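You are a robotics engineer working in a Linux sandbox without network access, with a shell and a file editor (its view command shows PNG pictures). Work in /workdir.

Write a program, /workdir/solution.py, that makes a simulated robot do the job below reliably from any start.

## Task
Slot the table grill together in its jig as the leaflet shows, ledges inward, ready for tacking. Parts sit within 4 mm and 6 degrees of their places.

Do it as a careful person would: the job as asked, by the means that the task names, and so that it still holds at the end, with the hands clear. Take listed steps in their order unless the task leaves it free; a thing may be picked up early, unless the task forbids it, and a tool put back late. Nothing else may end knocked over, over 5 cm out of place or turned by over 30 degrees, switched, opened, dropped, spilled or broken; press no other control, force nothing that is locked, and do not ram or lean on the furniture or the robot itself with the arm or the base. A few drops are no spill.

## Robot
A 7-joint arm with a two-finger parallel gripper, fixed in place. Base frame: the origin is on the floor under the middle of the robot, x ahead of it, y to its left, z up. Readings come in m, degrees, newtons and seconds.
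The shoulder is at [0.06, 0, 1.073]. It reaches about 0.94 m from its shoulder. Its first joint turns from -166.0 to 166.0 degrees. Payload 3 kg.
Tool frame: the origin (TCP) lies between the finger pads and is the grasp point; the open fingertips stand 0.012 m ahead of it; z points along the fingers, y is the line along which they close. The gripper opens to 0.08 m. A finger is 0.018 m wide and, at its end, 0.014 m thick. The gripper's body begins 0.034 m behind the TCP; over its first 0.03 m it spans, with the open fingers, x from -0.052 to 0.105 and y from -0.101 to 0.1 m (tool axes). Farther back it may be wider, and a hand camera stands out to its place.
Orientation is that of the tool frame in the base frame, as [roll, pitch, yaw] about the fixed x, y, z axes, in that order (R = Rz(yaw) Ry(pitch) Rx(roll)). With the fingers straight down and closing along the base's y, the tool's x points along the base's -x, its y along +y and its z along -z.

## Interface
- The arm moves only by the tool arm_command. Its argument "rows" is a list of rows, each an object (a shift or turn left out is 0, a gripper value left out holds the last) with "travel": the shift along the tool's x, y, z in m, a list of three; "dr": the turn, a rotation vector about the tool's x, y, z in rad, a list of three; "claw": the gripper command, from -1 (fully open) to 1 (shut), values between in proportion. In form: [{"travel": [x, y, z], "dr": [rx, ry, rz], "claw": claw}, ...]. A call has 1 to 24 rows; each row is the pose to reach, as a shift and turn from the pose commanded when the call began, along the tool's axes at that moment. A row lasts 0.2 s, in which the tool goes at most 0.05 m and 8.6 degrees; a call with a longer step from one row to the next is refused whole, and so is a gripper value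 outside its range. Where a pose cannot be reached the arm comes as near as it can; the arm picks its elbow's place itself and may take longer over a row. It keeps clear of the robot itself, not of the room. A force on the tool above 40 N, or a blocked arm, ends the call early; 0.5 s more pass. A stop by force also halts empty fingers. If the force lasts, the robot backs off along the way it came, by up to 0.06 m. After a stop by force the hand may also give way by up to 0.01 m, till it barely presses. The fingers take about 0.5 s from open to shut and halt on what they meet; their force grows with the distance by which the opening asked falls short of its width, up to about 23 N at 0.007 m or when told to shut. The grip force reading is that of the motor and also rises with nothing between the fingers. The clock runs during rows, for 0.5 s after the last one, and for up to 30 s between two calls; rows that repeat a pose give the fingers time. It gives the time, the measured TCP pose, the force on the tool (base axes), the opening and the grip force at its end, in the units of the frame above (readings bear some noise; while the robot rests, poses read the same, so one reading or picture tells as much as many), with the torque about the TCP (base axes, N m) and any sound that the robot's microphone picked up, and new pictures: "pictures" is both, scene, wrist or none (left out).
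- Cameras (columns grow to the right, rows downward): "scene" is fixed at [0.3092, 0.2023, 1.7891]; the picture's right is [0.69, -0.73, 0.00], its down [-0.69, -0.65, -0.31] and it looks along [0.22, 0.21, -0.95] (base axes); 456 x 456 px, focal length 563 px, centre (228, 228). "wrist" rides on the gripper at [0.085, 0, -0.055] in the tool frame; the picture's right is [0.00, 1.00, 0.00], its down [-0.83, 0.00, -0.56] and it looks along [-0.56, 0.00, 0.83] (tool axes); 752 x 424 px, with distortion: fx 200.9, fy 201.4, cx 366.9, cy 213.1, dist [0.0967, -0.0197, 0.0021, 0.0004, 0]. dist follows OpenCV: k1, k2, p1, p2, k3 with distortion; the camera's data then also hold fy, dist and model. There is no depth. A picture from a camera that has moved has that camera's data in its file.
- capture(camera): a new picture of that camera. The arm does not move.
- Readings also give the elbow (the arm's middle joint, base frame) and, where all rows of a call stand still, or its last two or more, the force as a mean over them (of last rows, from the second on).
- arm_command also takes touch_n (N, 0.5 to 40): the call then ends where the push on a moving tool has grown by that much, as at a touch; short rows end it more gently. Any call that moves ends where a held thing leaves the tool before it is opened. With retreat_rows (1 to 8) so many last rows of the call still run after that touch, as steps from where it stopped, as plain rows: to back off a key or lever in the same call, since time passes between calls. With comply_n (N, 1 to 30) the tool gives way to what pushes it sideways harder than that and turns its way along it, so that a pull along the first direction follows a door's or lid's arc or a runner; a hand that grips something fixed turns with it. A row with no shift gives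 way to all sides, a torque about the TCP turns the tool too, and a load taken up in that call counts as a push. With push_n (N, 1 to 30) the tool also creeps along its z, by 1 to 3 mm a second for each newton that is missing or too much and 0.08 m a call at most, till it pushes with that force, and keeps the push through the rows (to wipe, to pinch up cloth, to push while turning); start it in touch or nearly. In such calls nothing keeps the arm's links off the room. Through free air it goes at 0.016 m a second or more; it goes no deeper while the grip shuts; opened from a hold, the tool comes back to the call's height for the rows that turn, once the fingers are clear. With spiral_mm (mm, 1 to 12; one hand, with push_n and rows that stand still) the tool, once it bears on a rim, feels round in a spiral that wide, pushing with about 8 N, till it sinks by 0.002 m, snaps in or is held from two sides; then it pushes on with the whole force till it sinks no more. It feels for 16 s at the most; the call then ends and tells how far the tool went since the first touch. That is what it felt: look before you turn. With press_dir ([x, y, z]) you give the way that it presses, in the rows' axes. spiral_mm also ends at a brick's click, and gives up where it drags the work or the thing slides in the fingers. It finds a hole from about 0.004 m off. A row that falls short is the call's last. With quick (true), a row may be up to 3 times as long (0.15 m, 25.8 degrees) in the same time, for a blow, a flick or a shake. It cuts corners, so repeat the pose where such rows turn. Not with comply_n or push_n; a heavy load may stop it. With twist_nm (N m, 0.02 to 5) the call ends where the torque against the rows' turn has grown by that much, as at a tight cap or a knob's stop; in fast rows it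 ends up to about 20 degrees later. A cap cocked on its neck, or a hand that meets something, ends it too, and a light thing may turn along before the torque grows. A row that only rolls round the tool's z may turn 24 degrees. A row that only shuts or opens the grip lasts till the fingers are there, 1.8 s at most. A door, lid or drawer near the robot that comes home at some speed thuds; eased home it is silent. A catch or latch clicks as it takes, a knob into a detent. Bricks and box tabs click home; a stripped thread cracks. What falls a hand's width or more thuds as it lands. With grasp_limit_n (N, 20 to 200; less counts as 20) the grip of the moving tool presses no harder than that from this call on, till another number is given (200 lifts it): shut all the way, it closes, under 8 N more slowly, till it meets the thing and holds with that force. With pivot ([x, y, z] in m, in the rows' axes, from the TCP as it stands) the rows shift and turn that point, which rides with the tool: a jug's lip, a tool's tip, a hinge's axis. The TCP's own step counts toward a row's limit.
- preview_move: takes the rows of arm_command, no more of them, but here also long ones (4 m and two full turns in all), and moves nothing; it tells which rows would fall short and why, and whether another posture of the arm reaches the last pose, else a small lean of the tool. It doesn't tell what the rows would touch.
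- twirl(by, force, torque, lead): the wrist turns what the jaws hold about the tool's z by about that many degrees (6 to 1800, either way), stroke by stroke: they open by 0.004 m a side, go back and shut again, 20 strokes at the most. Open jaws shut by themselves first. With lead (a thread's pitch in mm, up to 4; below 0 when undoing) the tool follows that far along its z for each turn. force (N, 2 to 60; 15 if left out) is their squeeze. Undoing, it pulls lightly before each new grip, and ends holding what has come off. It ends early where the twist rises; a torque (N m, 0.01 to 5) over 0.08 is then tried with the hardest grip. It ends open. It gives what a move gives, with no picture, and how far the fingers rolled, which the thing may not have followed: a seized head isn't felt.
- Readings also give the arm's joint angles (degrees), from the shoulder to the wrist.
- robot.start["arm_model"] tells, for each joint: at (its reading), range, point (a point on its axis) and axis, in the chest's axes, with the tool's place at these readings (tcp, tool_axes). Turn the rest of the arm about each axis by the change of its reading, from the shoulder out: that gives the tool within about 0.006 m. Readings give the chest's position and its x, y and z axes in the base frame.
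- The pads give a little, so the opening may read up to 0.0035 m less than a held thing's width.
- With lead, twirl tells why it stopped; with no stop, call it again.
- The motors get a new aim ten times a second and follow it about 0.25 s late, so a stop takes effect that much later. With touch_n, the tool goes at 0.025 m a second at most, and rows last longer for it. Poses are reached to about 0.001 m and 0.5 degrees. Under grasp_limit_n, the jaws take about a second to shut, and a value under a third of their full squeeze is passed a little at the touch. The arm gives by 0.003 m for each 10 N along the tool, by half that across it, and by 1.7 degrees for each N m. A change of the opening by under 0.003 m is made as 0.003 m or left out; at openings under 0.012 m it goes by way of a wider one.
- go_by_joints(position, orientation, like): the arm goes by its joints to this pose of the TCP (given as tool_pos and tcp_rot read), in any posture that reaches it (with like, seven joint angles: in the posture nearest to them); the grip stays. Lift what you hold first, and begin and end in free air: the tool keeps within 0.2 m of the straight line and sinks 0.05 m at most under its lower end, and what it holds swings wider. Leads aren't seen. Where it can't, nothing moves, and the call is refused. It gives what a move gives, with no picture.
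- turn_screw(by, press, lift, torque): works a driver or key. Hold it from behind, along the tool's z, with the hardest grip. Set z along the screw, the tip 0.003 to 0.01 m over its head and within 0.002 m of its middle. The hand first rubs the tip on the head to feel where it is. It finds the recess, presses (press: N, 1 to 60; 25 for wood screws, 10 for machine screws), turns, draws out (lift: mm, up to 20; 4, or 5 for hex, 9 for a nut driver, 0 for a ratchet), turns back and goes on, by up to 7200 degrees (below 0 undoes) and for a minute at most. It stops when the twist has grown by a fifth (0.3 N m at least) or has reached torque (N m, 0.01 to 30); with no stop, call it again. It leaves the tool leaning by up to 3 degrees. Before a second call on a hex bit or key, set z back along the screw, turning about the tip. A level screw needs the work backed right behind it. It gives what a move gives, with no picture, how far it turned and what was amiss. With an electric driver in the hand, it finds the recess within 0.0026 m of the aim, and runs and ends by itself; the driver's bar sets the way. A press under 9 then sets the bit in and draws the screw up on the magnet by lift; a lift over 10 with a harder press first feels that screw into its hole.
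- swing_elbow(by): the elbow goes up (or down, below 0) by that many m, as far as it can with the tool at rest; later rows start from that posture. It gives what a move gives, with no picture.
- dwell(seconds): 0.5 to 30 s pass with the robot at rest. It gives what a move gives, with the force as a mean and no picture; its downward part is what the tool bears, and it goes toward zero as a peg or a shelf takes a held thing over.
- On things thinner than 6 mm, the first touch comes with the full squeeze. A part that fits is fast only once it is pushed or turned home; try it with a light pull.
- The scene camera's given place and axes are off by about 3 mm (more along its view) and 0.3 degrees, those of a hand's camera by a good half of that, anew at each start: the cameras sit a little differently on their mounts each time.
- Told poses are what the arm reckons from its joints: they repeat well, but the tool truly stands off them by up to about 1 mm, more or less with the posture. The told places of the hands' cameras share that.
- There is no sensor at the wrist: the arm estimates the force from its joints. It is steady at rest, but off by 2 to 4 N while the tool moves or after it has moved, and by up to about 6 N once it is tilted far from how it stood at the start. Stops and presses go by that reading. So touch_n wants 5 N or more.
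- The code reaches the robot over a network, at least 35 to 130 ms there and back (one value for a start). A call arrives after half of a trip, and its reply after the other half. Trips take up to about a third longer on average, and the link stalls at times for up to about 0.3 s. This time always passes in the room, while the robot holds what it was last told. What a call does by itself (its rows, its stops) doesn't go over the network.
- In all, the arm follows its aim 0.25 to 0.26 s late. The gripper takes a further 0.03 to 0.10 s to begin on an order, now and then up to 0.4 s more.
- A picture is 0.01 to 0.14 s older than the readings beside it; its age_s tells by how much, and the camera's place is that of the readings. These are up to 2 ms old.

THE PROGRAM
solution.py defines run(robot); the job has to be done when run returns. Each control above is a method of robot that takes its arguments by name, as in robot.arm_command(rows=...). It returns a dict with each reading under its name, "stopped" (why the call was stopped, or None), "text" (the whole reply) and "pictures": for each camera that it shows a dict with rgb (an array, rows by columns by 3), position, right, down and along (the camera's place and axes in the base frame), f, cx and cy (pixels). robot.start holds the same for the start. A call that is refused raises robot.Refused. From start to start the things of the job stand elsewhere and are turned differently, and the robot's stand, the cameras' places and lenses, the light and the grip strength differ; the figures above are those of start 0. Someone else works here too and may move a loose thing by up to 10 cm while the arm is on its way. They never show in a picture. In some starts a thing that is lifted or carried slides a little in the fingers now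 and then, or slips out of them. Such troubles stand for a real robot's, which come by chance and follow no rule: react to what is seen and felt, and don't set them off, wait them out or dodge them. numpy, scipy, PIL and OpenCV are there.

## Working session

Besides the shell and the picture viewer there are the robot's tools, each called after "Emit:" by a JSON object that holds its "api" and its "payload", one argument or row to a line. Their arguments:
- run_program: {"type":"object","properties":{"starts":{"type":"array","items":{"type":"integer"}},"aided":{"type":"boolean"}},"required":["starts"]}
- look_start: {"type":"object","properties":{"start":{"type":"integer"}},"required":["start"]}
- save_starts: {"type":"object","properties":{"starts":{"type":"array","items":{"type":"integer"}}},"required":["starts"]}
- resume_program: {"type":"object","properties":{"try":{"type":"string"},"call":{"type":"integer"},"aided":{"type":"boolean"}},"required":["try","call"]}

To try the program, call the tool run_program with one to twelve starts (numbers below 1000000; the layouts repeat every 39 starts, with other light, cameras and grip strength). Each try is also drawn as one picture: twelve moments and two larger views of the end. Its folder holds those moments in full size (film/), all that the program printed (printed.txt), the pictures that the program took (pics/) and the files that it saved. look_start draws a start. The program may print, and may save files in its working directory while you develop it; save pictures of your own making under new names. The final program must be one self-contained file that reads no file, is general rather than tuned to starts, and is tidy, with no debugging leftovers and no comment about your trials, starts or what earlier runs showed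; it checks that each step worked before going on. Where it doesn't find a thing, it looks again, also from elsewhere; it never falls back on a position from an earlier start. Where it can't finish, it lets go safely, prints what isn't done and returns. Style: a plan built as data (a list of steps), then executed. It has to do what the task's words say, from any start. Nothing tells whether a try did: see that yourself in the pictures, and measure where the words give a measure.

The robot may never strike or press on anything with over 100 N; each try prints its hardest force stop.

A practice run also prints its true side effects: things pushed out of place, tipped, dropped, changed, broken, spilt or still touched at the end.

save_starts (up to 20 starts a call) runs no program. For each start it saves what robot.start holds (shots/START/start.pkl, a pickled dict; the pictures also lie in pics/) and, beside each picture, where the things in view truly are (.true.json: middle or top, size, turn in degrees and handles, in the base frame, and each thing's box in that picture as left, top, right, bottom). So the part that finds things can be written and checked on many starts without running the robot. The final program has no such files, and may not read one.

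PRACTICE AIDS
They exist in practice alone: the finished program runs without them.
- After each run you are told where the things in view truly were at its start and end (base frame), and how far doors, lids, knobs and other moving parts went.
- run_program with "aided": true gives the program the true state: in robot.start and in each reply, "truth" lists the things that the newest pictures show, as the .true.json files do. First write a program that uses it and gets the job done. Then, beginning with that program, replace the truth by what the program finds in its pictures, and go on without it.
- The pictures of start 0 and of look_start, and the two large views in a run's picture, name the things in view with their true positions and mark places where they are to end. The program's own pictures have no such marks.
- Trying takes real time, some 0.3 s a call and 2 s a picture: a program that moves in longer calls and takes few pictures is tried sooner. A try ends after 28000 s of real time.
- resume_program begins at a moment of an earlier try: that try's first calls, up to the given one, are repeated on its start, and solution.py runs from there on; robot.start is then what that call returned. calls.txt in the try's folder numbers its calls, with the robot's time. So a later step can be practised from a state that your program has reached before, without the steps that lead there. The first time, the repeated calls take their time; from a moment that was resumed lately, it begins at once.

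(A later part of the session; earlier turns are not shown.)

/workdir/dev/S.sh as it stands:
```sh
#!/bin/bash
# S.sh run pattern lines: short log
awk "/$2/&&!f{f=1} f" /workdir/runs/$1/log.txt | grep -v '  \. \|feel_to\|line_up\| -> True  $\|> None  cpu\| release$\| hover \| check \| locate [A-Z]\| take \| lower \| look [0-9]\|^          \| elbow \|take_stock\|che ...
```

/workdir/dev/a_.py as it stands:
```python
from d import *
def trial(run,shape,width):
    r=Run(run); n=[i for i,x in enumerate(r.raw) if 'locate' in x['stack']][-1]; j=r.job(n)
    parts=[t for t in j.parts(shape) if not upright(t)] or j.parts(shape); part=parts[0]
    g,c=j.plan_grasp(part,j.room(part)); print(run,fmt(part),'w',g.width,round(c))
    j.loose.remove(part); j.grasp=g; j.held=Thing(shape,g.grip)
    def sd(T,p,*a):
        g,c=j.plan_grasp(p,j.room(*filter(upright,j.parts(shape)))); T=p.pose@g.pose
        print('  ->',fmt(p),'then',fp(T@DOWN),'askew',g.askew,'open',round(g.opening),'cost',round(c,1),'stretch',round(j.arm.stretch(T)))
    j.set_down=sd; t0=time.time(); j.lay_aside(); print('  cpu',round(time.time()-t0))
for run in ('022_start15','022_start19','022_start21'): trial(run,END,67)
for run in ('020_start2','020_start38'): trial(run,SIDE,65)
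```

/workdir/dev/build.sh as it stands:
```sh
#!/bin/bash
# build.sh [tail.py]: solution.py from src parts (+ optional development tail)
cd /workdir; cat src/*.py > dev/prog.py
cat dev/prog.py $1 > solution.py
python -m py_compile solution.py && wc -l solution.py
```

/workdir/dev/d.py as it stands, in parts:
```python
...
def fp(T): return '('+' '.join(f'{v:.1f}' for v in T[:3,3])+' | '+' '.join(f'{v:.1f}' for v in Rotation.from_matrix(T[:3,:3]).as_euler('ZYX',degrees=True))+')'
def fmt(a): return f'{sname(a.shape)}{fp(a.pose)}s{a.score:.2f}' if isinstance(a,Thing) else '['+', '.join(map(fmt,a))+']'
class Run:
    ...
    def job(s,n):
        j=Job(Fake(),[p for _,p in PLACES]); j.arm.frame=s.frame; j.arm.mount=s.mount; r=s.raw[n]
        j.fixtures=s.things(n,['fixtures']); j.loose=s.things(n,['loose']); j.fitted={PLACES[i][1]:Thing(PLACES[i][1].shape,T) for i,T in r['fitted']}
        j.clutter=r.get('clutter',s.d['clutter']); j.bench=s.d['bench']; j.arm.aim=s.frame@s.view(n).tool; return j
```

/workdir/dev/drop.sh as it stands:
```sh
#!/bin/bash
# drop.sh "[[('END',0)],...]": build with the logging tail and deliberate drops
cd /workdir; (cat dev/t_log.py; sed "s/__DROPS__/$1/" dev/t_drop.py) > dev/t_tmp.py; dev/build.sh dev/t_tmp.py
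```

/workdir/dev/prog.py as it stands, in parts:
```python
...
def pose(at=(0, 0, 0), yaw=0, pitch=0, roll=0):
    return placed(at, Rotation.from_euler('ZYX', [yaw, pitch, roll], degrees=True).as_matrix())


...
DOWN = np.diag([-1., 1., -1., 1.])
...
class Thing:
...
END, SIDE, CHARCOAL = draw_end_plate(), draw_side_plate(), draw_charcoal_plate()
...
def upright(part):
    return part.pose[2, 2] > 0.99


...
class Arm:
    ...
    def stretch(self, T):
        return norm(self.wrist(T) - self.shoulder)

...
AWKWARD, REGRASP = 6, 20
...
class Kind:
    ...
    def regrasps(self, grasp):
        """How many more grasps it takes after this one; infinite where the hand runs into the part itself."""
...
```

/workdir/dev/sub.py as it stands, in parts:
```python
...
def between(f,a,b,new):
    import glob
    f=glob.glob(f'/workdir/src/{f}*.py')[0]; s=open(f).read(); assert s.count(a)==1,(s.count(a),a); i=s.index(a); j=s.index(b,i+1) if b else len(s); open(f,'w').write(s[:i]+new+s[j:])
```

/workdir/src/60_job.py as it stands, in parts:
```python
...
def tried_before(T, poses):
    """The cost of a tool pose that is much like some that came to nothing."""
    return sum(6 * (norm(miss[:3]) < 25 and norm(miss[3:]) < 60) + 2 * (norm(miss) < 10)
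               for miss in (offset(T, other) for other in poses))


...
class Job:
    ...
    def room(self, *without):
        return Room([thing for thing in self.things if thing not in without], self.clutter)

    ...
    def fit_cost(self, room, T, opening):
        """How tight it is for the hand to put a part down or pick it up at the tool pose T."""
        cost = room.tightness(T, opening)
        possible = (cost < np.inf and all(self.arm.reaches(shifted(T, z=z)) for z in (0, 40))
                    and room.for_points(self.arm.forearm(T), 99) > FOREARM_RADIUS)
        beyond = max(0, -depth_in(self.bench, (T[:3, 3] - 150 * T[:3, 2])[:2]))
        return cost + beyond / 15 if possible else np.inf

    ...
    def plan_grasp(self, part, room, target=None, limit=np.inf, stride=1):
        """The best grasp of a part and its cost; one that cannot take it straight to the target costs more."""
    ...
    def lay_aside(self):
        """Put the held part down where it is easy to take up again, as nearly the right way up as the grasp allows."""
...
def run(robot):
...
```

```bash
cd /workdir; cat src/30_find.py
```

```text
# ---------------------------------------------------------------- finding things

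BENCH_HEIGHT = 740


def guess_jig(view):
    """The jig's rough pose in the base frame from its four yellow blocks, or None."""
    red, green, blue = cv2.GaussianBlur(view.rgb.astype(np.float32), None, 0.8).transpose(2, 0, 1) + 4
    yellow = (green > 1.9 * blue) & (green > 0.6 * red) & (green < 1.1 * red) & (green > 25)
    rows, columns = np.nonzero(yellow)
    if len(rows) < 50:
        return None
    points = view.ground(rows, columns, BENCH_HEIGHT + 18)[:, :2]
    cells = np.round(points[norm(points, axis=1) < 1000] / 3).astype(int) + 340
    plan = np.zeros((680, 680), np.uint8)
    plan[cells[:, 1], cells[:, 0]] = 1
    plan = cv2.morphologyEx(plan, cv2.MORPH_CLOSE, np.ones((5, 5)))
    stats, middles = cv2.connectedComponentsWithStats(plan)[2:]
    blocks = (middles[(stats[:, 4] > 35) & (stats[:, 4] < 300)] - 340) * 3
    corners = np.array(list(itertools.product((70, -70), (80, -80))), float)
    best, least = None, 30
    for a, b in itertools.permutations(blocks, 2):
        T = pose(np.r_[(a + b) / 2, BENCH_HEIGHT], heading(a - b) - heading(corners[0]))
        misses = norm(apply(T, np.c_[corners, np.zeros(4)])[:, None, :2] - blocks, axis=2).min(1)
        if misses.sum() < least and T[:2, 0] @ T[:2, 3] > 0:
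            best, least = T, misses.sum()
    return best


CELL = 1.5
GLINT_HEIGHT = 2.0
RACK_FLOOR = 6
LEAST_SCORE, SURE_SCORE = 0.17, 0.55
CARD_SLOPE, CARD_WIDTH = 2.8, 250
LOW_LEVELS = [(2, 0), (8, 22)]
ALL_LEVELS = LOW_LEVELS + [(36, 46), (50, 62), (85, 270)]
ON_BENCH = (8, 8, 0.3, 0.3, 0.3, 5)
STANDING = (8, 5, 1, 3, 1, 3)


def mean(layer, length, width=CELL, x=0, y=0):
    """Means over a box of this length and width that lies (x, y) off each cell."""
    odd = [2 * int(size / CELL / 2) + 1 for size in (width, length)]
    return np.roll(cv2.blur(layer, odd), (-round(x / CELL), -round(y / CELL)), (0, 1))


def bar(layer, length, width, full):
    """How well a light bar of this size along x stands out from both its sides, all along it."""
    smooth = mean(layer, 12)
    sides = [np.min([mean(smooth, CELL, y=side * (width / 2 + k)) for k in (1, 2.5, 4)], 0) for side in (1, -1)]
    ridge = np.clip((mean(smooth, CELL, width / 2) - 1.3 * np.maximum(np.maximum(*sides), 0)) / full, -0.3, 1)
    thirds = [mean(ridge, length / 3, x=k * length / 3) for k in (-1, 0, 1)]
    return (np.mean(thirds, 0) + np.min(thirds, 0)) / 2


def steel(layer):
    return layer[..., 2] - layer[..., 0]


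def redness(layer):
    return 1 - (layer[..., 1] + 0.05) / (layer[..., 0] + 0.05)


def depth_in(outline, points):
    """How far points lie inside a convex outline."""
    inward = unit(np.roll(outline, -1, 0) - outline)[:, ::-1] * (1, -1)
    inward *= np.sign(np.sum(inward * (outline.mean(0) - outline), 1))[:, None]
    return (points @ inward.T - np.sum(inward * outline, 1)).min(-1)


def footprint(points):
    return cv2.convexHull(np.float32(points[:, :2]))[:, 0]


def solidity(views, thing):
    """The share of a thing's surface at which no view shows bare wood."""
    points = thing.cloud[::11]
    through = np.zeros(len(points), bool)
    for view in views:
        pixels, inside = view.project(points)
        columns, rows = np.round(pixels[inside]).astype(int).T
        through[inside] |= cv2.erode(view.bare, np.ones((5, 5)))[rows, columns] > 0
    return 1 - through.mean()


def trace_rod(views, T, others, slack=20):
    """Fit a rod by its light body, for its glints would mislead a fit by single edges."""
    along, across = span(99, 1.5), span(13, 0.5)
    body = abs(along) < 70
    masks = [view.covered([thing for thing in others if thing.shape in (ROD, HANDLE)]) for view in views]
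    for reach in (5, 4, 3, 2):
        normal, pull = np.diag([1, 0.05, 0.05, 100, 0.05, 0.05]), np.zeros(6)
        profile, cover = np.zeros(len(along)), np.full(len(along), 1e-3)
        for view, mask in zip(views, masks):
            axis = apply(T, np.outer(along, (1, 0, 0)))
            side = unit(np.cross(T[:3, 0], T[:3, 3] - view.eye))
            pixels, inside = view.project(axis[:, None] + across[:, None] * side)
            pixels = pixels.astype(np.float32)
            inside = (inside & (cv2.remap(mask, pixels, None, cv2.INTER_NEAREST) == 0))[:, 10:-10].all(1)
            for plate in (thing for thing in others if thing.shape in (*PLATES, CHARCOAL)):
                inside &= ~hidden(axis + 6 * unit(view.eye - axis), view.eye, plate.mesh)
            tint = cv2.remap(view.tint, pixels, None, cv2.INTER_LINEAR)
            strip = np.sqrt(np.clip(steel(tint), 0.03, 0.8))
            rise = np.roll(strip, -3, 1) - np.roll(strip, 3, 1)
            left, right = np.roll(rise, 10, 1), -np.roll(rise, -10, 1)
            sharpness = inside * (150 / norm(axis - view.eye, axis=1)) ** 2
            ridge = np.minimum(strip[:, 26] - strip[:, 10:17].min(1), strip[:, 26] - strip[:, 36:43].min(1))
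            profile, cover = profile + sharpness * np.clip(ridge / 0.2, 0, 1), cover + sharpness
            for piece in np.array_split(np.flatnonzero(body), 7):
                if inside[piece].all():
                    match = np.sqrt(np.maximum(left[piece].mean(0), 0) * np.maximum(right[piece].mean(0), 0))
                    match = (match * (abs(across) <= reach)) ** 4
                    weight = min(match.max() ** 0.25 / 0.2, 1) * sharpness[piece].mean()
                    row = screw(axis[piece].mean(0)[None], side[None], T)[0]
                    normal += weight * np.outer(row, row)
                    pull += weight * row * (match @ across) / (match.sum() + 1e-12)
        step = np.linalg.solve(normal, pull)
        seen = profile / cover
        shifts = span(slack, 0.25)
        evidence = (seen - np.median(seen[body]) / 2) * (cover > 0.05)
        fits = np.clip((75 - abs(along - shifts[:, None])) / 3 + 0.5, 0, 1) @ evidence
        step[0] = shifts[np.argmax(fits - 0.01 * abs(shifts))]
        T = T @ nudge(step)
    T = shifted(level_rod(T), z=-GLINT_HEIGHT * (len(views) > 1))
    T = shifted(T, z=max(0, 5 - T[2, 3] + 75 * abs(T[2, 0])))
    return Thing(ROD, centre_rod(views, T, others, 9 if slack else 6), seen[body].mean())


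def shading(view, T, along):
    """Points across a rod on its side toward the camera, their pixels and colours, and which rows are in view."""
    turn, facing = np.radians(span(45, 7.5)), unit(apply(inv(T), view.eye) * (0, 1, 1))
    ring = 5 * (np.outer(np.cos(turn), facing) + np.outer(np.sin(turn), np.cross((1, 0, 0), facing)))
    points = apply(T, np.outer(along, (1, 0, 0))[:, None] + ring)
    pixels, inside = view.project(points)
    colours = np.sqrt(cv2.remap(view.colour, pixels.astype(np.float32), None, cv2.INTER_LINEAR) + 5)
    return points, pixels, colours, inside.all(1)


def centre_rod(views, T, others=(), reach=9):
    """Put a rod right along its axis, by where the shading of its body stops at either end."""
    along, shifts = np.arange(62 - reach, 82 + reach, 0.25), span(reach, 0.25)
    total = -1e-3 * abs(shifts)
    for view, end in itertools.product(views, (1, -1)):
        points, pixels, strip, inside = shading(view, T, end * along)
        sight = unit(apply(inv(T), view.eye) - (75 * end, 0, 0))
        if abs(sight[0]) > 0.75 or not inside[along < 79].all() or any(
                hidden(points[::8, 6], view.eye, thing.mesh).any() for thing in (view.fingers, *others)):
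            continue
        differs = norm(strip - strip[along < 72 - reach].mean(0), axis=2).mean(1)
        contrast = differs[along > 76].mean()
        on_rod = np.clip(1 - differs / (0.45 * contrast), -1, 0.5) * inside
        weight = (norm(pixels[-1, 6] - pixels[0, 6]) / np.ptp(along)) ** 2 * min(contrast / 2.5, 1)
        total += weight * np.interp(74.3 + end * shifts, along, np.cumsum(on_rod))
    return T @ pose((shifts[np.argmax(total)], 0, 0))


def rod_slide(view, T):
    """Roughly how far a held rod has slid, by the first break in its shading on the way out from the fingers."""
    relative, shifts = inv(view.tool) @ T, span(45, 0.5)
    along = np.sign(relative[0, 0]) * (74.3 + shifts)
    strip, inside = shading(view, T, along)[2:]
    inside &= apply(relative, np.outer(along, (1, 0, 0)))[:, 0] > 18
    smooth = ndimage.uniform_filter1d(strip, 8, 0)
    step = norm(np.roll(smooth, -5, 0) - np.roll(smooth, 5, 0), axis=2).mean(1)
    step *= ndimage.minimum_filter1d(inside, 18, mode='constant')
    earlier = np.r_[np.zeros(12), np.maximum.accumulate(step)[:-12]]
    best = np.argmax(step - np.maximum(earlier, 0.8 * inside) - 0.015 * abs(shifts))
    return np.sign(relative[0, 0]) * shifts[best] if inside[abs(shifts) < 8].all() else 0


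def level_rod(T):
    """The same rod with its y axis level."""
    return pose(T[:3, 3], heading(T[:3, 0]), -np.degrees(np.arcsin(T[2, 0])))


def nearest_views(views, point, count):
    return sorted((view for view in views if view.project(point)[1]), key=lambda view: norm(view.eye - point))[:count]


def upright(part):
    return part.pose[2, 2] > 0.99


def apart(parts, things):
    """Of these parts, the surest first, those that are well seen, rest on something and are in nothing else."""
    kept = []
    for part in sorted(parts, key=lambda part: -part.score):
        tree = cKDTree(np.vstack([thing.cloud for thing in (*things, *kept)]))
        gaps, gaps_lifted = (tree.query(part.cloud[::3] + (0, 0, lift))[0] for lift in (0, 2.5))
        twin = any(other.shape is part.shape and cKDTree(other.cloud).query(part.cloud[::9])[0].mean() < 5
                   for other in (*things, *kept))
        sunk = part.cloud[:, 2].min() < -4 or min(np.mean(gaps < 1.5), np.mean(gaps_lifted < 1.5)) > 0.2
        rests = part.cloud[:, 2].min() < 30 or gaps.min() < 5
        least = 0.5 if part.shape is ROD else LEAST_SCORE if upright(part) else 0.42
        if part.score > least and rests and not twin and not sunk:
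            kept.append(part)
    return kept


def slits(rack):
    """The poses of plates that stand in the rack."""
    return [rack.pose @ pose((0, y, RACK_FLOOR)) for y in SLITS]


class Map:
    """The bench as seen from above, put together from views for any height."""

    def __init__(self, views, middle, half, known=(), see_through=FIXTURES):
        self.views, self.known, self.layers = views, known, {}
        self.cells = np.dstack(np.meshgrid(*(m + span(h, CELL) for m, h in zip(middle, half)), indexing='ij'))
        self.masks = [view.covered([thing for thing in known if thing.shape not in see_through]) for view in views]

    def samples(self, height):
        """For each view the pixels of the cells at this height, and how much the view counts there."""
        points = np.dstack([self.cells, np.full(self.cells.shape[:2], height)])
        for view, mask in zip(self.views, self.masks):
            pixels, inside = view.project(points)
            pixels = pixels.astype(np.float32)
            inside &= cv2.remap(mask, pixels, None, cv2.INTER_NEAREST) == 0
            sharpness = (200 * (view.eye[2] - height) / np.sum((points - view.eye) ** 2, 2)) ** 4
            yield view, pixels, (inside * sharpness).astype(np.float32)

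    def layer(self, height):
        if height not in self.layers:
            total, weights = np.float32(1e-6), np.float32(1e-6)
            for view, pixels, weight in self.samples(height):
                total = total + cv2.remap(view.tint, pixels, None, cv2.INTER_LINEAR) * weight[..., None]
                weights = weights + weight
            self.layers[height] = total / weights[..., None]
        return self.layers[height]

    def sightings(self, height):
        """The cells at this height through which some view sees bare wood, and those where one sees else."""
        bare = other = False
        for view, pixels, weight in self.samples(height):
            wood = cv2.remap(view.bare, pixels, None, cv2.INTER_NEAREST) > 0
            bare, other = bare | wood & (weight > 0.002), other | ~wood & (weight > 0.0002)
        return bare, other

    def bench(self):
        """The corners of the bench top, to which the jig is bolted square."""
        red, green, blue = self.layer(0).transpose(2, 0, 1)
        wood = (green > 0.55) & (green > 0.9 * red) & (blue < 1.2 * red)
        (near, far), (right, left) = (np.flatnonzero(count > count.max() / 4)[[0, -1]]
                                      for count in (wood.sum(1), wood.sum(0)))
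        return self.cells[[near, near, far, far], [right, left, left, right]]

    def clutter(self, bench, levels):
        """Points on whatever else stands on the bench; levels pairs heights to look at with heights to assume."""
        filled, heights = depth_in(bench, self.cells) > 6, np.zeros(self.cells.shape[:2])
        for rack in (thing for thing in self.known if thing.shape is PLATE_RACK):
            filled &= depth_in(footprint(rack.cloud), self.cells) < -20
        for level, top in levels:
            bare, other = self.sightings(level)
            filled &= ~bare & (other | (level > 20))
            cores = cv2.morphologyEx(filled.astype(np.uint8), cv2.MORPH_OPEN, np.ones((5, 5)))
            filled &= cv2.dilate(cores, np.ones((5, 5) if level < 20 else (1, 1))) > 0
            heights[filled] = top
        for outline in cv2.findContours(np.uint8(heights > 40), cv2.RETR_EXTERNAL, cv2.CHAIN_APPROX_SIMPLE)[0]:
            if CELL * np.ptp(outline[:, 0, 0]) > CARD_WIDTH:
                card = cv2.fillConvexPoly(np.zeros(heights.shape, np.uint8), cv2.convexHull(outline), 1) > 0
                heights[card] = CARD_SLOPE * CELL * np.cumsum(card, 0)[card] + 15
        points = [lifted(self.cells[::2, ::2][heights[::2, ::2] > 0], 'xy', 12)]
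        for level in (4, 12, *range(21, 270, 8)):
            solid = (heights >= level).astype(np.uint8)
            rim = self.cells[solid > cv2.erode(solid, np.ones((3, 3)))]
            points.append(lifted(rim[::1 if level < 25 else 3], 'xy', level))
        return np.vstack(points)

    def sweep(self, feature, respond, heights, turns, least, apart, most):
        """Poses at which respond(), tried at all these heights and turns, peaks above least."""
        shape = self.cells.shape[:2]
        size = int(np.hypot(*shape))
        best, found = np.zeros(shape, np.float32), np.zeros((*shape, 2))
        for height in heights:
            layer = feature(self.layer(height))
            for turn in turns:
                warp = cv2.getRotationMatrix2D((shape[1] / 2, shape[0] / 2), -turn, 1)
                warp[:, 2] += (size - shape[1]) / 2, (size - shape[0]) / 2
                response = cv2.warpAffine(respond(cv2.warpAffine(layer, warp, (size, size))), warp, shape[::-1],
                                          flags=cv2.INTER_LINEAR | cv2.WARP_INVERSE_MAP)
                found[response > best] = height, turn
                best = np.maximum(best, response)
        poses = []
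        while best.max() > least and len(poses) < most:
            cell = np.unravel_index(np.argmax(best), shape)
            poses.append(pose(np.r_[self.cells[cell], found[cell][0]], found[cell][1]))
            best[(abs((self.cells - self.cells[cell]) @ poses[-1][:2, :2]) < apart).all(2)] = 0
        return poses

    def nearest(self, T, count=5):
        return nearest_views(self.views, T[:3, 3], count)

    def settle(self, guesses, steps, spread):
        """The best fit around these guesses, marked down where bare wood shows through steel."""
        views = self.nearest(guesses[0].pose)
        guesses = [better for guess in guesses for better in search(views, guess, steps, self.known)]
        thing = best_fit(views, guesses, spread, self.known, reaches=(3, 2, 1.5))
        if thing.shape is not ROD_RACK:
            thing.score *= np.clip((solidity(views, thing) - 0.55) / 0.25, 0, 1)
        return thing

    def rods(self):
        rods = []
        for T in self.sweep(steel, lambda layer: bar(layer, 150, 10, 0.3), (5, 11, 17, 22), range(0, 180, 3),
                            0.22, (100, 9), 10):
            rod = trace_rod(self.nearest(T, 7), T, [*self.known, *rods])
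            if rod.score > 0.5:
                rods.append(rod)
        return rods

    def handles(self):
        def feature(layer):
            return np.dstack([np.clip((redness(layer) - 0.1) / 0.12, 0, 1), np.clip(steel(layer) / 0.2, 0, 1)])

        def respond(layer):
            red, grey = layer[..., 0].copy(), layer[..., 1].copy()
            ends = mean(red, 14, 10, 44, 46) + mean(red, 14, 10, 44, -46)
            return (mean(red, 16, 66, 44) - ends - mean(red, 6, 66, 25)) * (0.6 + 0.4 * mean(grey, 34, 26, 11))

        steps = lattice(span(6, 1.5), span(6, 1.5), rz=span(9, 3))
        poses = self.sweep(feature, respond, [14], range(0, 360, 6), 0.45, (110, 45), 4)
        return [self.settle([Thing(HANDLE, shifted(T, z=-14))], steps, ON_BENCH) for T in poses]

    def charcoal_plates(self):
        def respond(layer):
            rim = [mean(layer, 140, 6, y=side * 51) - mean(layer, 140, 6, y=side * 62) for side in (1, -1)]
            rim += [mean(layer, 6, 100, side * 71) - mean(layer, 6, 100, side * 82) for side in (1, -1)]
            return np.mean(rim, 0) * mean(layer, 130, 24)

        steps = lattice(span(4.5, 1.5), span(4.5, 1.5), rz=span(4, 1))
        poses = self.sweep(lambda layer: np.clip(steel(layer) / 0.2, 0, 1), respond, [3], range(0, 180, 4),
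                           0.35, (90, 90), 2)
        return [self.settle([Thing(CHARCOAL, shifted(T, z=-3))], steps, ON_BENCH) for T in poses]

    def plate_racks(self):
        """The plate rack, found by the light top edge of a plate that stands in it."""
        plates = []
        for shape in (END, SIDE):
            length, height = np.ptp(shape.cloud, axis=0)[[0, 2]]
            for T in self.sweep(steel, lambda layer: bar(layer, length, 3, 0.15), [RACK_FLOOR + height],
                                range(0, 180, 3), 0.15, (150, 15), 10):
                if solidity(self.nearest(T), Thing(shape, shifted(T, z=-height))) > 0.6:
                    plates.append(self.standing(shape, shifted(T, z=-height)))
        racks = []
        for plate in sorted(plates, key=lambda plate: -plate.score)[:1]:
            for slit in SLITS:
                guess = Thing(PLATE_RACK, pose(apply(plate.pose, (0, -slit, 0)) * (1, 1, 0), heading(plate.pose[:, 0])))
                guess.score = np.mean([max(self.standing(shape, T).score for shape in (END, SIDE)) for T in slits(guess)])
                racks.append(guess)
        return racks

    def standing(self, shape, T):
        steps = lattice(span(36, 1.5), span(3, 1.5), rz=span(1, 1))
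        return self.settle([Thing(shape, T @ pose(yaw=turn)) for turn in (0, 180)[:1 + (shape is END)]], steps, STANDING)

    @cached_property
    def racked_plates(self):
        """For each slit of the rack the plate that fits there best."""
        return [max((self.standing(shape, T) for shape in (END, SIDE)), key=lambda plate: plate.score)
                for rack in self.known if rack.shape is PLATE_RACK for T in slits(rack)]

    def rod_racks(self):
        def respond(layer):
            return np.minimum(*(mean(layer, 9, 175, x) - (mean(layer, 6, 175, x - 12) + mean(layer, 6, 175, x + 12)) / 2
                                for x in (55, -55)))

        steps = lattice(span(4.5, 1.5), span(15, 1.5), rz=span(2, 1))
        poses = self.sweep(lambda layer: np.clip(redness(layer) / 0.1, 0, 1), respond, [17], range(0, 180, 3),
                           0.2, (150, 150), 2)
        return [self.settle([Thing(ROD_RACK, shifted(T, z=-17))], steps, ON_BENCH) for T in poses]

    def find(self, shape):
        """The things of this shape that lie or stand as they are meant to, the surest first."""
        finders = {ROD: self.rods, HANDLE: self.handles, CHARCOAL: self.charcoal_plates, ROD_RACK: self.rod_racks,
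                   PLATE_RACK: self.plate_racks}
        things = finders[shape]() if shape in finders else self.racked_plates
        return sorted((thing for thing in things if thing.shape is shape and thing.score > LEAST_SCORE),
                      key=lambda thing: -thing.score)
```

```bash
cd /workdir/dev; cat > b_.py <<'E'
from d import *
import cProfile,pstats
def trial(run,shape,width):
    r=Run(run); n=[i for i,x in enumerate(r.raw) if 'locate' in x['stack']][-1]; j=r.job(n)
    parts=[t for t in j.parts(shape) if not upright(t)] or j.parts(shape); part=parts[0]
    g,c=j.plan_grasp(part,j.room(part)); print(run,fmt(part),'w',g.width,round(c))
    j.loose.remove(part); j.grasp=g; j.held=Thing(shape,g.grip)
    def sd(T,p,*a):
        g,c=j.plan_grasp(p,j.room(*filter(upright,j.parts(shape)))); T=p.pose@g.pose
        print('  ->',fmt(p),'then',fp(T@DOWN),'askew',g.askew,'open',round(g.opening),'cost',round(c,1),'stretch',round(j.arm.stretch(T)))
    j.set_down=sd; t0=time.time(); j.lay_aside(); print('  cpu',round(time.time()-t0))
cProfile.run("trial('020_start2',SIDE,65)",'/tmp/p')
pstats.Stats('/tmp/p').sort_stats('cumtime').print_stats(22)
E
python b_.py | cut -c1-150 | grep -v '^$'
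```

```text
020_start2 SIDE(-24.3 252.7 30.1 | -149.5 0.0 -90.0)s0.00 w 65 27
  -> SIDE(35.0 -0.0 114.5 | 90.0 0.0 -90.0)s0.00 then (-18.3 14.0 116.4 | 90.0 0.0 -50.0) askew 40 open 26 cost 13.0 stretch 327
  cpu 73
Thu Dec 24 12:37:19 2026    /tmp/p
         32134695 function calls (32134687 primitive calls) in 77.844 seconds
   Ordered by: cumulative time
   List reduced from 258 to 22 due to restriction <22>
   ncalls  tottime  percall  cumtime  percall filename:lineno(function)
        1    0.000    0.000   77.844   77.844 {built-in method builtins.exec}
        1    0.001    0.001   77.844   77.844 <string>:1(<module>)
        1    0.001    0.001   77.843   77.843 /workdir/dev/b_.py:3(trial)
       91    0.349    0.004   74.730    0.821 /workdir/dev/prog.py:1808(plan_grasp)
        1    0.005    0.005   73.467   73.467 /workdir/dev/prog.py:2002(lay_aside)
    38171    0.388    0.000   71.686    0.002 /workdir/dev/prog.py:1791(fit_cost)
    38171    0.153    0.000   36.811    0.001 /workdir/dev/prog.py:1525(tightness)
    38171   11.338    0.000   28.124    0.001 /workdir/dev/prog.py:1491(for_fingers)
    75119    0.102    0.000   18.180    0.000 /workdir/dev/prog.py:1286(box_distance)
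   149119    0.221    0.000   18.110    0.000 {built-in method builtins.min}
   446028    5.409    0.000   17.889    0.000 /workdir/dev/prog.py:1287(<genexpr>)
    35729    0.050    0.000   16.124    0.000 {built-in method builtins.all}
   107187    0.108    0.000   16.074    0.000 /workdir/dev/prog.py:1794(<genexpr>)
    71458    0.471    0.000   15.041    0.000 /workdir/dev/prog.py:1169(reaches)
  1529372   13.353    0.000   13.353    0.000 {method 'reduce' of 'numpy.ufunc' objects}
   372147    0.203    0.000   11.671    0.000 {method 'max' of 'numpy.ndarray' objects}
    35891    7.873    0.000    9.133    0.000 /workdir/dev/prog.py:1502(for_points)
    35828    5.269    0.000    8.513    0.000 /workdir/dev/prog.py:1497(for_hand)
    72561    2.304    0.000    8.312    0.000 /workdir/dev/prog.py:1114(lean_and_yaw)
   142917    1.283    0.000    8.055    0.000 /workdir/dev/prog.py:1155(wrist)
    35729    0.806    0.000    7.322    0.000 /workdir/dev/prog.py:1163(forearm)
```

```bash
cd /workdir/dev; cat > a1_.py <<'E'
from sub import *
between('60','''            T = part.pose @ grasp.pose
            cost += self.fit_cost(room, T, grasp.opening)''','''            if target and cost < least:''','''            T = part.pose @ grasp.pose
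            cost += REGRASP * kind.regrasps(grasp)
            if cost < least:
                cost += self.fit_cost(room, T, grasp.opening) + tried_before(T, self.failed_grasps)
''')
E
cat sub.py; python a1_.py; sed -n 276,294p ../src/60_job.py; ./build.sh; python a_.py
```

```text
def sub(f,a,b):
    import glob
    f=glob.glob(f'/workdir/src/{f}*.py')[0]; s=open(f).read(); assert s.count(a)==1,(s.count(a),f,a); open(f,'w').write(s.replace(a,b))
def between(f,a,b,new):
    import glob
    f=glob.glob(f'/workdir/src/{f}*.py')[0]; s=open(f).read(); assert s.count(a)==1,(s.count(a),a); i=s.index(a); j=s.index(b,i+1) if b else len(s); open(f,'w').write(s[:i]+new+s[j:])

    def plan_grasp(self, part, room, target=None, limit=np.inf, stride=1):
        """The best grasp of a part and its cost; one that cannot take it straight to the target costs more."""
        kind, best, least = KINDS[part.shape], None, limit
        for cost, grasp in itertools.islice(kind.ranked(part.pose), 0, None, stride):
            if cost >= least:
                break
            T = part.pose @ grasp.pose
            cost += REGRASP * kind.regrasps(grasp)
            if cost < least:
                cost += self.fit_cost(room, T, grasp.opening) + tried_before(T, self.failed_grasps)
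            if target and cost < least:
                cost += min(self.best_turn(room, target, grasp, grasp.grip)[1] / 4, 8)
            if cost < least:
                best, least = grasp, cost
        return best, least

    def reach_in(self, T, gap, height, deeper=0):
        """Feel the way down to T from so high above it, and deeper till the fingers just touch."""
2204 solution.py
022_start15 END(-10.5 45.9 11.7 | -169.5 -1.1 -83.7)s0.00 w 67 27
  -> END(-20.1 331.0 72.9 | -180.0 0.0 -90.0)s0.00 then (-59.0 237.3 74.8 | -165.0 0.0 -50.0) askew 40 open 26 cost 15.3 stretch 609
  cpu 3
022_start19 END(-139.8 -191.4 38.1 | -4.2 -1.3 -105.7)s0.00 w 67 27
  -> END(-20.0 327.5 74.0 | -179.9 0.0 -90.0)s0.00 then (-58.9 233.8 75.9 | 15.1 0.0 50.0) askew 40 open 26 cost 15.1 stretch 480
  cpu 4
022_start21 END(-125.4 -220.9 27.3 | 0.1 -0.0 -89.9)s0.00 w 67 30
  -> END(-20.3 320.0 73.5 | 180.0 0.0 -90.0)s0.00 then (-20.4 238.1 75.7 | 180.0 -0.0 -45.0) askew 45 open 30 cost 12.0 stretch 421
  cpu 3
020_start2 SIDE(-24.3 252.7 30.1 | -149.5 0.0 -90.0)s0.00 w 65 27
  -> SIDE(35.0 -0.0 114.5 | 90.0 0.0 -90.0)s0.00 then (-18.3 14.0 116.4 | 90.0 0.0 -50.0) askew 40 open 26 cost 13.0 stretch 327
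  cpu 2
020_start38 SIDE(-25.8 265.1 30.4 | -160.0 0.0 -90.0)s0.00 w 65 27
  -> SIDE(35.0 -0.0 114.5 | 90.0 0.0 -90.0)s0.00 then (-18.3 14.0 116.4 | 90.0 0.0 -50.0) askew 40 open 26 cost 13.0 stretch 474
  cpu 2
```

```bash
cd /workdir; grep -h '^DROPS' dev/t_tmp.py; ls runs/022_start15; grep -h DROP runs/022_*/printed.txt; cat dev/t_stop.py
```

```text
DROPS=[[('END',0)],[('END',1)],[('SIDE',0)],[('SIDE',1)]]
calls.txt
film
film.png
log.txt
pics
printed.txt
solution.py
views.pkl
DROP ['END', 0] (-0.8 -70.1 59.0 | -0.0 0.0 0.0)
DROP ['END', 1] (-16.2 178.2 85.3 | -93.5 -0.2 0.1)
DROP ['SIDE', 1] (-43.3 123.4 126.2 | 90.0 0.0 0.0)
DROP ['END', 0] (-0.0 -80.0 59.0 | 0.0 0.0 0.0)
DROP ['END', 0] (-9.4 29.4 53.4 | 0.0 0.0 0.0)
DROP ['END', 1] (-1.3 87.8 59.0 | 180.0 0.0 0.0)
DROP ['END', 0] (-13.0 92.5 52.6 | -0.0 -0.1 -0.0)
DROP ['SIDE', 0] (60.0 0.0 150.0 | 90.0 0.0 0.0)

# stop once the number of fitted parts has grown
_chk=Job.check
def chk(j,*a):
    n=STATE.setdefault('n0',len(j.fitted)); r=_chk(j,*a)
    if len(j.fitted)>n: print("ENOUGH"); raise SystemExit
    return r
Job.check=chk
```

```bash
cd /workdir; dev/drop.sh "[[('END',0)],[('END',1)],[('SIDE',0)],[('SIDE',1)]]"
```

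```text
2318 solution.py
```

Emit:
{"api": "run_program", "payload": {
  "starts": [15,19,21,20,25,29],
  "aided": true
}}

```text
start 15: the program ran to its end; ended at 697 s after 278 calls; force stops 0; side effects: none; picture: runs/023_start15/film.png
truly, at the start (base frame, m): end plate middle [0.322, 0.675, 0.798], turned 45.0 degrees; side plate middle [0.26, 0.737, 0.778], turned 45.0 degrees; grill handle middle [0.284, 0.52, 0.752], turned -44.0 degrees; end plate middle [0.353, 0.644, 0.798], turned 45.0 degrees; side plate middle [0.291, 0.706, 0.778], turned 45.0 degrees; grill handle middle [0.354, 0.425, 0.752], turned 87.0 degrees; charcoal plate middle [0.715, 0.411, 0.754], turned 153.0 degrees; grill rod middle [0.416, 0.284, 0.745], turned -50.0 degrees; grill rod middle [0.483, 0.558, 0.753], turned -48.0 degrees; grill rod middle [0.562, 0.286, 0.76], turned 45.0 degrees; grill rod middle [0.576, 0.476, 0.753], turned -125.0 degrees; grill rod middle [0.619, 0.23, 0.76], turned 45.0 degrees; locating peg middle [0.721, 0.064, 0.772], turned -45.0 degrees; short mitred tube middle [0.663, 0.165, 0.75], turned 45.0 degrees; short mitred tube middle [0.699, 0.128, 0.75], turned 45.0 degrees; locating peg middle [0.755, 0.098, 0.772], turned -45.0 degrees
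truly, at the end (base frame, m): end plate middle [0.535, 0.491, 0.8], turned 45.0 degrees; side plate middle [0.26, 0.737, 0.778], turned 45.0 degrees; grill handle middle [0.289, 0.515, 0.752], turned -45.0 degrees; end plate middle [0.434, 0.591, 0.8], turned -135.0 degrees; side plate middle [0.291, 0.706, 0.778], turned 45.0 degrees; grill handle middle [0.354, 0.425, 0.752], turned 87.0 degrees; charcoal plate middle [0.715, 0.411, 0.754], turned 153.0 degrees; grill rod middle [0.416, 0.284, 0.745], turned -50.0 degrees; grill rod middle [0.506, 0.343, 0.76], turned -135.0 degrees; grill rod middle [0.562, 0.286, 0.76], turned 45.0 degrees; grill rod middle [0.534, 0.315, 0.76], turned -135.0 degrees; grill rod middle [0.619, 0.23, 0.76], turned 45.0 degrees; leaflet middle [0.711, 0.773, 0.873], turned -48.0 degrees
DROP ['END', 0] (-0.8 -70.1 59.0 | -0.0 0.0 0.0)
fit the right end plate: dropped on purpose
fit the right end plate: the part slipped out of the fingers
fit the left end plate: the part slipped out of the fingers
ENOUGH
time 697.3 cpu 381 views 91 calls 277

start 19: the program ran to its end; ended at 345 s after 143 calls; force stops 0; side effects: none; picture: runs/023_start19/film.png
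truly, at the start (base frame, m): end plate middle [0.605, 0.049, 0.798], turned 0.0 degrees; side plate middle [0.605, 0.137, 0.778], turned 0.0 degrees; grill handle middle [0.45, -0.098, 0.752], turned -62.0 degrees; end plate middle [0.605, 0.006, 0.798], turned 0.0 degrees; side plate middle [0.605, 0.094, 0.778], turned 0.0 degrees; grill handle middle [0.456, -0.232, 0.752], turned 93.0 degrees; charcoal plate middle [0.709, -0.413, 0.754], turned 179.0 degrees; grill rod middle [0.5, -0.315, 0.76], turned 0.0 degrees; grill rod middle [0.5, -0.355, 0.76], turned 0.0 degrees; grill rod middle [0.5, -0.395, 0.76], turned 0.0 degrees; grill rod middle [0.559, -0.504, 0.745], turned -7.0 degrees; grill rod middle [0.645, -0.157, 0.753], turned -74.0 degrees
truly, at the end (base frame, m): end plate middle [0.625, -0.089, 0.8], turned 180.0 degrees; side plate middle [0.605, 0.137, 0.778], turned 0.0 degrees; grill handle middle [0.45, -0.098, 0.752], turned -62.0 degrees; end plate middle [0.625, -0.233, 0.8], turned 0.0 degrees; side plate middle [0.605, 0.094, 0.778], turned 0.0 degrees; grill handle middle [0.469, -0.18, 0.752], turned 0.0 degrees; charcoal plate middle [0.709, -0.413, 0.754], turned 179.0 degrees; grill rod middle [0.5, -0.315, 0.76], turned 0.0 degrees; grill rod middle [0.5, -0.355, 0.76], turned 0.0 degrees; grill rod middle [0.5, -0.395, 0.76], turned 0.0 degrees; grill rod middle [0.559, -0.504, 0.745], turned -7.0 degrees; grill rod middle [0.5, -0.435, 0.76], turned -180.0 degrees; leaflet middle [0.926, -0.068, 0.873], turned -82.0 degrees
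DROP ['END', 0] (-9.4 29.8 53.9 | -0.0 0.0 -0.0)
fit the right end plate: dropped on purpose
ENOUGH
time 344.8 cpu 168 views 48 calls 142

start 21: the program ran to its end; ended at 528 s after 198 calls; force stops 0; side effects: none; picture: runs/023_start21/film.png
truly, at the start (base frame, m): end plate middle [0.555, 0.099, 0.798], turned 0.0 degrees; side plate middle [0.555, 0.187, 0.778], turned 0.0 degrees; grill handle middle [0.387, 0.105, 0.752], turned -42.0 degrees; end plate middle [0.555, 0.056, 0.798], turned 0.0 degrees; side plate middle [0.555, 0.144, 0.778], turned 0.0 degrees; grill handle middle [0.416, -0.178, 0.752], turned 85.0 degrees; charcoal plate middle [0.622, -0.338, 0.754], turned 175.0 degrees; grill rod middle [0.693, -0.123, 0.751], turned 170.0 degrees; grill rod middle [0.349, -0.225, 0.745], turned 91.0 degrees; grill rod middle [0.577, -0.101, 0.753], turned 82.0 degrees; grill rod middle [0.45, -0.385, 0.76], turned 0.0 degrees; grill rod middle [0.692, -0.446, 0.745], turned -15.0 degrees; short mitred tube middle [0.435, -0.554, 0.75], turned 0.0 degrees; locating peg middle [0.405, -0.615, 0.772], turned -90.0 degrees; locating peg middle [0.453, -0.615, 0.772], turned -90.0 degrees; locating peg middle [0.501, -0.615, 0.772], turned -90.0 degrees
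truly, at the end (base frame, m): end plate middle [0.549, -0.064, 0.754], turned 175.0 degrees; side plate middle [0.555, 0.187, 0.778], turned 0.0 degrees; grill handle middle [0.387, 0.105, 0.752], turned -42.0 degrees; end plate middle [0.575, -0.181, 0.8], turned 0.0 degrees; side plate middle [0.555, 0.144, 0.778], turned 0.0 degrees; grill handle middle [0.42, -0.11, 0.752], turned 0.0 degrees; charcoal plate middle [0.622, -0.338, 0.754], turned 175.0 degrees; grill rod middle [0.45, -0.305, 0.76], turned 0.0 degrees; grill rod middle [0.349, -0.225, 0.745], turned 91.0 degrees; grill rod middle [0.449, -0.345, 0.76], turned 0.0 degrees; grill rod middle [0.45, -0.385, 0.76], turned 0.0 degrees; grill rod middle [0.692, -0.446, 0.745], turned -15.0 degrees; leaflet middle [0.907, -0.132, 0.873], turned -90.0 degrees
clear the jig: the part slipped out of the fingers
DROP ['END', 1] (-1.3 87.8 59.0 | -180.0 0.0 0.0)
fit the left end plate: dropped on purpose
fit the left end plate: there is no place to lay the end plate aside
empty the hand: there is no place to lay the end plate aside
empty the hand: there is no place to lay the end plate aside
empty the hand: there is no place to lay the end plate aside
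empty the hand: there is no place to lay the end plate aside
empty the hand: there is no place to lay the end plate aside
empty the hand: there is no place to lay the end plate aside
empty the hand: there is no place to lay the end plate aside
empty the hand: there is no place to lay the end plate aside
Not done: empty the hand, fit the left end plate, fit the far side plate, fit the near side plate, fit the charcoal plate, fit rod 1, fit rod 2, fit rod 3, fit rod 4, fit rod 5, fit the right handle, fit the left handle, check the grill
time 527.6 cpu 339 views 67 calls 197

start 20: the program ran to its end; ended at 1604 s after 537 calls; force stops 0; side effects: none; picture: runs/023_start20/film.png
truly, at the start (base frame, m): end plate middle [0.605, 0.049, 0.798], turned 0.0 degrees; side plate middle [0.605, 0.137, 0.778], turned 0.0 degrees; grill handle middle [0.472, 0.024, 0.752], turned 18.0 degrees; end plate middle [0.605, 0.006, 0.798], turned 0.0 degrees; side plate middle [0.605, 0.094, 0.778], turned 0.0 degrees; grill handle middle [0.445, -0.214, 0.752], turned -73.0 degrees; charcoal plate middle [0.727, -0.395, 0.754], turned 177.0 degrees; grill rod middle [0.617, -0.342, 0.749], turned -88.0 degrees; grill rod middle [0.749, -0.235, 0.75], turned -58.0 degrees; grill rod middle [0.41, -0.452, 0.745], turned -80.0 degrees; grill rod middle [0.597, -0.498, 0.745], turned -1.0 degrees; grill rod middle [0.599, -0.174, 0.753], turned 152.0 degrees
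truly, at the end (base frame, m): end plate middle [0.625, -0.086, 0.8], turned -180.0 degrees; side plate middle [0.612, 0.031, 0.748], turned 90.0 degrees; grill handle middle [0.472, 0.024, 0.752], turned 18.0 degrees; end plate middle [0.626, -0.234, 0.8], turned 0.0 degrees; side plate middle [0.685, -0.159, 0.82], turned 90.0 degrees; grill handle middle [0.445, -0.214, 0.752], turned -73.0 degrees; charcoal plate middle [0.727, -0.395, 0.754], turned 177.0 degrees; grill rod middle [0.617, -0.342, 0.749], turned -88.0 degrees; grill rod middle [0.5, -0.354, 0.76], turned -180.0 degrees; grill rod middle [0.41, -0.452, 0.745], turned -80.0 degrees; grill rod middle [0.597, -0.498, 0.745], turned -1.0 degrees; grill rod middle [0.501, -0.395, 0.76], turned 0.0 degrees; short mitred tube middle [0.485, -0.552, 0.75], turned 0.0 degrees; long mitred tube middle [0.66, -0.552, 0.75], turned 0.0 degrees; short mitred tube middle [0.485, -0.604, 0.75], turned 0.0 degrees; long mitred tube middle [0.66, -0.604, 0.75], turned 0.0 degrees
DROP ['SIDE', 1] (-35.9 178.2 126.5 | 90.0 0.0 0.0)
fit the near side plate: dropped on purpose
fit the near side plate: there is no room to grasp the side plate
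fit the near side plate: there is no room to grasp the side plate
fit the near side plate: there is no room to grasp the side plate
fit the near side plate: there is no room to grasp the side plate
fit the near side plate: there is no room to grasp the side plate
fit the near side plate: there is no room to grasp the side plate
fit the near side plate: there is no room to grasp the side plate
fit the near side plate: there is no room to grasp the side plate
fit the near side plate: there is no room to grasp the side plate
fit the near side plate: there is no room to grasp the side plate
fit the near side plate: there is no room to grasp the side plate
fit the near side plate: there is no room to grasp the side plate
fit the near side plate: there is no room to grasp the side plate
Not done: fit the near side plate, fit the charcoal plate, fit rod 1, fit rod 2, fit rod 3, fit rod 4, fit rod 5, fit the right handle, fit the left handle
time 1603.9 cpu 1003 views 235 calls 536

start 25: the program ran to its end; ended at 665 s after 248 calls; force stops 0; side effects: none; picture: runs/023_start25/film.png
truly, at the start (base frame, m): end plate middle [0.181, 0.675, 0.798], turned 45.0 degrees; side plate middle [0.119, 0.737, 0.778], turned 45.0 degrees; grill handle middle [0.136, 0.492, 0.752], turned 1.0 degrees; end plate middle [0.211, 0.644, 0.798], turned 45.0 degrees; side plate middle [0.149, 0.706, 0.778], turned 45.0 degrees; grill handle middle [0.374, 0.35, 0.752], turned -48.0 degrees; charcoal plate middle [0.589, 0.469, 0.754], turned -43.0 degrees; grill rod middle [0.41, 0.555, 0.753], turned -104.0 degrees; grill rod middle [0.327, 0.279, 0.745], turned 136.0 degrees; grill rod middle [0.627, 0.344, 0.745], turned -144.0 degrees; grill rod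 middle [0.264, 0.443, 0.751], turned 48.0 degrees; grill rod middle [0.466, 0.175, 0.745], turned -136.0 degrees; short mitred tube middle [0.489, 0.156, 0.75], turned 24.0 degrees; short mitred tube middle [0.558, 0.128, 0.75], turned 45.0 degrees; locating peg middle [0.58, 0.064, 0.772], turned -45.0 degrees; locating peg middle [0.614, 0.098, 0.772], turned -45.0 degrees
truly, at the end (base frame, m): end plate middle [0.395, 0.489, 0.8], turned 45.0 degrees; side plate middle [0.119, 0.737, 0.778], turned 45.0 degrees; grill handle middle [0.136, 0.492, 0.752], turned 1.0 degrees; end plate middle [0.292, 0.592, 0.8], turned -135.0 degrees; side plate middle [0.149, 0.706, 0.778], turned 45.0 degrees; grill handle middle [0.374, 0.35, 0.752], turned -48.0 degrees; charcoal plate middle [0.59, 0.47, 0.754], turned -43.0 degrees; grill rod middle [0.442, 0.294, 0.764], turned 38.0 degrees; grill rod middle [0.327, 0.279, 0.745], turned 136.0 degrees; grill rod middle [0.627, 0.344, 0.745], turned -144.0 degrees; grill rod middle [0.449, 0.259, 0.76], turned 45.0 degrees; leaflet middle [0.553, 0.776, 0.873], turned -45.0 degrees
DROP ['END', 0] (-14.2 92.0 52.5 | -0.0 -0.1 -0.0)
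fit the right end plate: dropped on purpose
fit the right end plate: the fingers met something on their way down
fit the right end plate: the part slipped out of the fingers
ENOUGH
time 664.8 cpu 317 views 75 calls 247

start 29: the program ran to its end; ended at 1124 s after 308 calls; force stops 0; side effects: none; picture: runs/023_start29/film.png
truly, at the start (base frame, m): end plate middle [0.705, 0.099, 0.798], turned 0.0 degrees; side plate middle [0.705, 0.187, 0.778], turned 0.0 degrees; grill handle middle [0.568, -0.076, 0.752], turned 169.0 degrees; end plate middle [0.705, 0.056, 0.798], turned 0.0 degrees; side plate middle [0.705, 0.144, 0.778], turned 0.0 degrees; grill handle middle [0.545, -0.199, 0.752], turned -14.0 degrees; charcoal plate middle [0.796, -0.362, 0.754], turned 50.0 degrees; grill rod middle [0.848, -0.169, 0.745], turned 106.0 degrees; grill rod middle [0.744, -0.104, 0.753], turned -71.0 degrees; grill rod middle [0.6, -0.345, 0.76], turned 0.0 degrees; grill rod middle [0.6, -0.385, 0.76], turned 0.0 degrees; grill rod middle [0.6, -0.425, 0.76], turned 0.0 degrees
truly, at the end (base frame, m): end plate middle [0.705, 0.099, 0.798], turned 0.0 degrees; side plate middle [0.705, 0.187, 0.778], turned 0.0 degrees; grill handle middle [0.568, -0.076, 0.752], turned 169.0 degrees; end plate middle [0.705, 0.056, 0.798], turned 0.0 degrees; side plate middle [0.705, 0.144, 0.778], turned 0.0 degrees; grill handle middle [0.545, -0.199, 0.752], turned -14.0 degrees; charcoal plate middle [0.796, -0.362, 0.754], turned 50.0 degrees; grill rod middle [0.848, -0.169, 0.745], turned 106.0 degrees; grill rod middle [0.6, -0.305, 0.76], turned -180.0 degrees; grill rod middle [0.6, -0.345, 0.76], turned 0.0 degrees; grill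 rod middle [0.6, -0.385, 0.76], turned 0.0 degrees; grill rod middle [0.6, -0.425, 0.76], turned 0.0 degrees; short mitred tube middle [0.585, -0.502, 0.75], turned 0.0 degrees; long mitred tube middle [0.76, -0.502, 0.75], turned 0.0 degrees; short mitred tube middle [0.585, -0.554, 0.75], turned 0.0 degrees; long mitred tube middle [0.76, -0.554, 0.75], turned 0.0 degrees
clear the jig: there is no room to grasp the rod
clear the jig: there is no room to grasp the rod
clear the jig: there is no room to grasp the rod
clear the jig: there is no room to grasp the rod
clear the jig: there is no room to grasp the rod
clear the jig: there is no room to grasp the rod
clear the jig: there is no room to grasp the rod
clear the jig: there is no room to grasp the rod
clear the jig: there is no room to grasp the rod
Not done: clear the jig, fit the right end plate, fit the left end plate, fit the far side plate, fit the near side plate, fit the charcoal plate, fit rod 1, fit rod 2, fit rod 3, fit rod 4, fit rod 5, fit the right handle, fit the left handle
time 1124.5 cpu 726 views 146 calls 307
```

```bash
cd /workdir; for s in 15 21; do echo == $s; dev/S.sh 023_start$s DROP 48; done
```

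```text
== 15
193 DROP ['END', 0] (0 -70 59 | 0 0 0)
247 strays END [ 0 -79.8] [END(-4 -48 41 | 175 -1 -110)s0.64, END(-4 -48 41 | 175 -1 -110)s0.64]
283 pick END(-4 -48 40 | 175 -1 -110)s0.64 G(0 -8 60 | 0 0 95) o80 w67 a0 c9.6
297 put END(0 -80 8 | 0 0 0)s0.00 14 None
297 put -> False 
297 set_down (-20 330 73 | -179 0 -90) END(-20 330 73 | -179 0 -90)s0.00 12 3
323 pick END(-20 203 6 | 0 0 0)s0.56 G(0 0 84 | 0 0 0) o16 w3 a0 c0.0
338 put END(0 -80 8 | 0 0 0)s0.00 14 None
339 STOP r 5: the held thing left the tool tool(-20 197 172 | 0 0 0) F [1.4, -2.7, 2.7] gap 0 []
391 strays END [-20 197.3] [END(-19 330 73 | 179 0 -90)s0.58, END(-19 330 73 | 0 0 90)s0.55]
391 strays END [-20 330.7] [END(-19 330 73 | 179 0 -90)s0.58, END(-19 330 73 | 0 0 90)s0.55]
391 strays SIDE [-20 296.2] [SIDE(-20 297 6 | 0 0 0)s0.61, SIDE(129 320 155 | 97 -3 113)s0.23]
429 pick END(-14 203 6 | 0 0 0)s0.58 G(0 0 84 | 0 0 0) o16 w3 a0 c0.0
445 put END(0 -80 8 | 0 0 0)s0.00 14 None
450 read_grip -> None END(0 0 83 | 180 0 180)s0.00 true-seen [0 -0. -0.3] tilt 0 
473 pick END(-19 330 73 | 179 0 -90)s0.58 G(39 -1 93 | 180 15 -40) o26 w3 a40 c10.4
491 set_down (-20 160 6 | -179 0 0) END(-20 160 6 | -179 0 0)s0.00 35 15
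495 STOP r 18: the held thing left the tool tool(-59 160 197 | 0 11 -0) F [0.2, -3.7, 0.6] gap 0 ['heard: thud']
495 set_down !! Slipped the part slipped out of the fingers
495 lay_aside !! Slipped the part slipped out of the fingers
547 strays END [-20 160.6] [END(-114 192 34 | -147 3 -94)s0.74, END(-114 192 34 | -147 3 -94)s0.74]
547 strays HANDLE [-156 151.3] [HANDLE(-254 281 122 | 89 31 89)s0.31, HANDLE(-255 283 120 | 89 28 89)s0.31]
584 pick END(-114 192 34 | -147 3 -94)s0.74 G(0 -11 61 | 0 0 90) o80 w67 a0 c9.9
600 put END(0 80 8 | 180 0 0)s0.00 14 None
600 put -> False 
600 set_down (-20 319 73 | 180 0 -90) END(-20 319 73 | 180 0 -90)s0.00 12 3
622 pick END(-19 319 73 | -179 0 -90)s0.00 G(0 -1 83 | 180 0 -40) o26 w3 a40 c8.0
644 set_down (-20 160 6 | -179 0 0) END(-20 160 6 | -179 0 0)s0.00 35 15
663 pick END(-19 159 6 | 0 0 -0)s0.00 G(0 0 84 | 180 0 0) o16 w3 a0 c0.1
678 put END(0 80 8 | 180 0 0)s0.00 14 None
686 read_grip -> None END(0 0 84 | 0 0 180)s0.00 true-seen [0 0 -0.5] tilt 0 
== 21
384 DROP ['END', 1] (-1 87 59 | -180 0 0)
436 strays END [-0. 80.] [END(-22 96 30 | 175 0 -100)s0.75, END(-22 96 30 | 175 0 -100)s0.75]
472 pick END(-22 96 30 | 175 0 -100)s0.75 G(0 -3 61 | 0 0 100) o80 w67 a0 c8.6
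491 put END(0 80 8 | 180 0 0)s0.00 14 None
491 put -> False 
491 lay_aside !! there is no place to lay the end plate aside
491 lay_aside !! there is no place to lay the end plate aside
491 lay_aside !! there is no place to lay the end plate aside
491 lay_aside !! there is no place to lay the end plate aside
491 lay_aside !! there is no place to lay the end plate aside
491 lay_aside !! there is no place to lay the end plate aside
491 lay_aside !! there is no place to lay the end plate aside
491 lay_aside !! there is no place to lay the end plate aside
491 lay_aside !! there is no place to lay the end plate aside
491 withdraw
```

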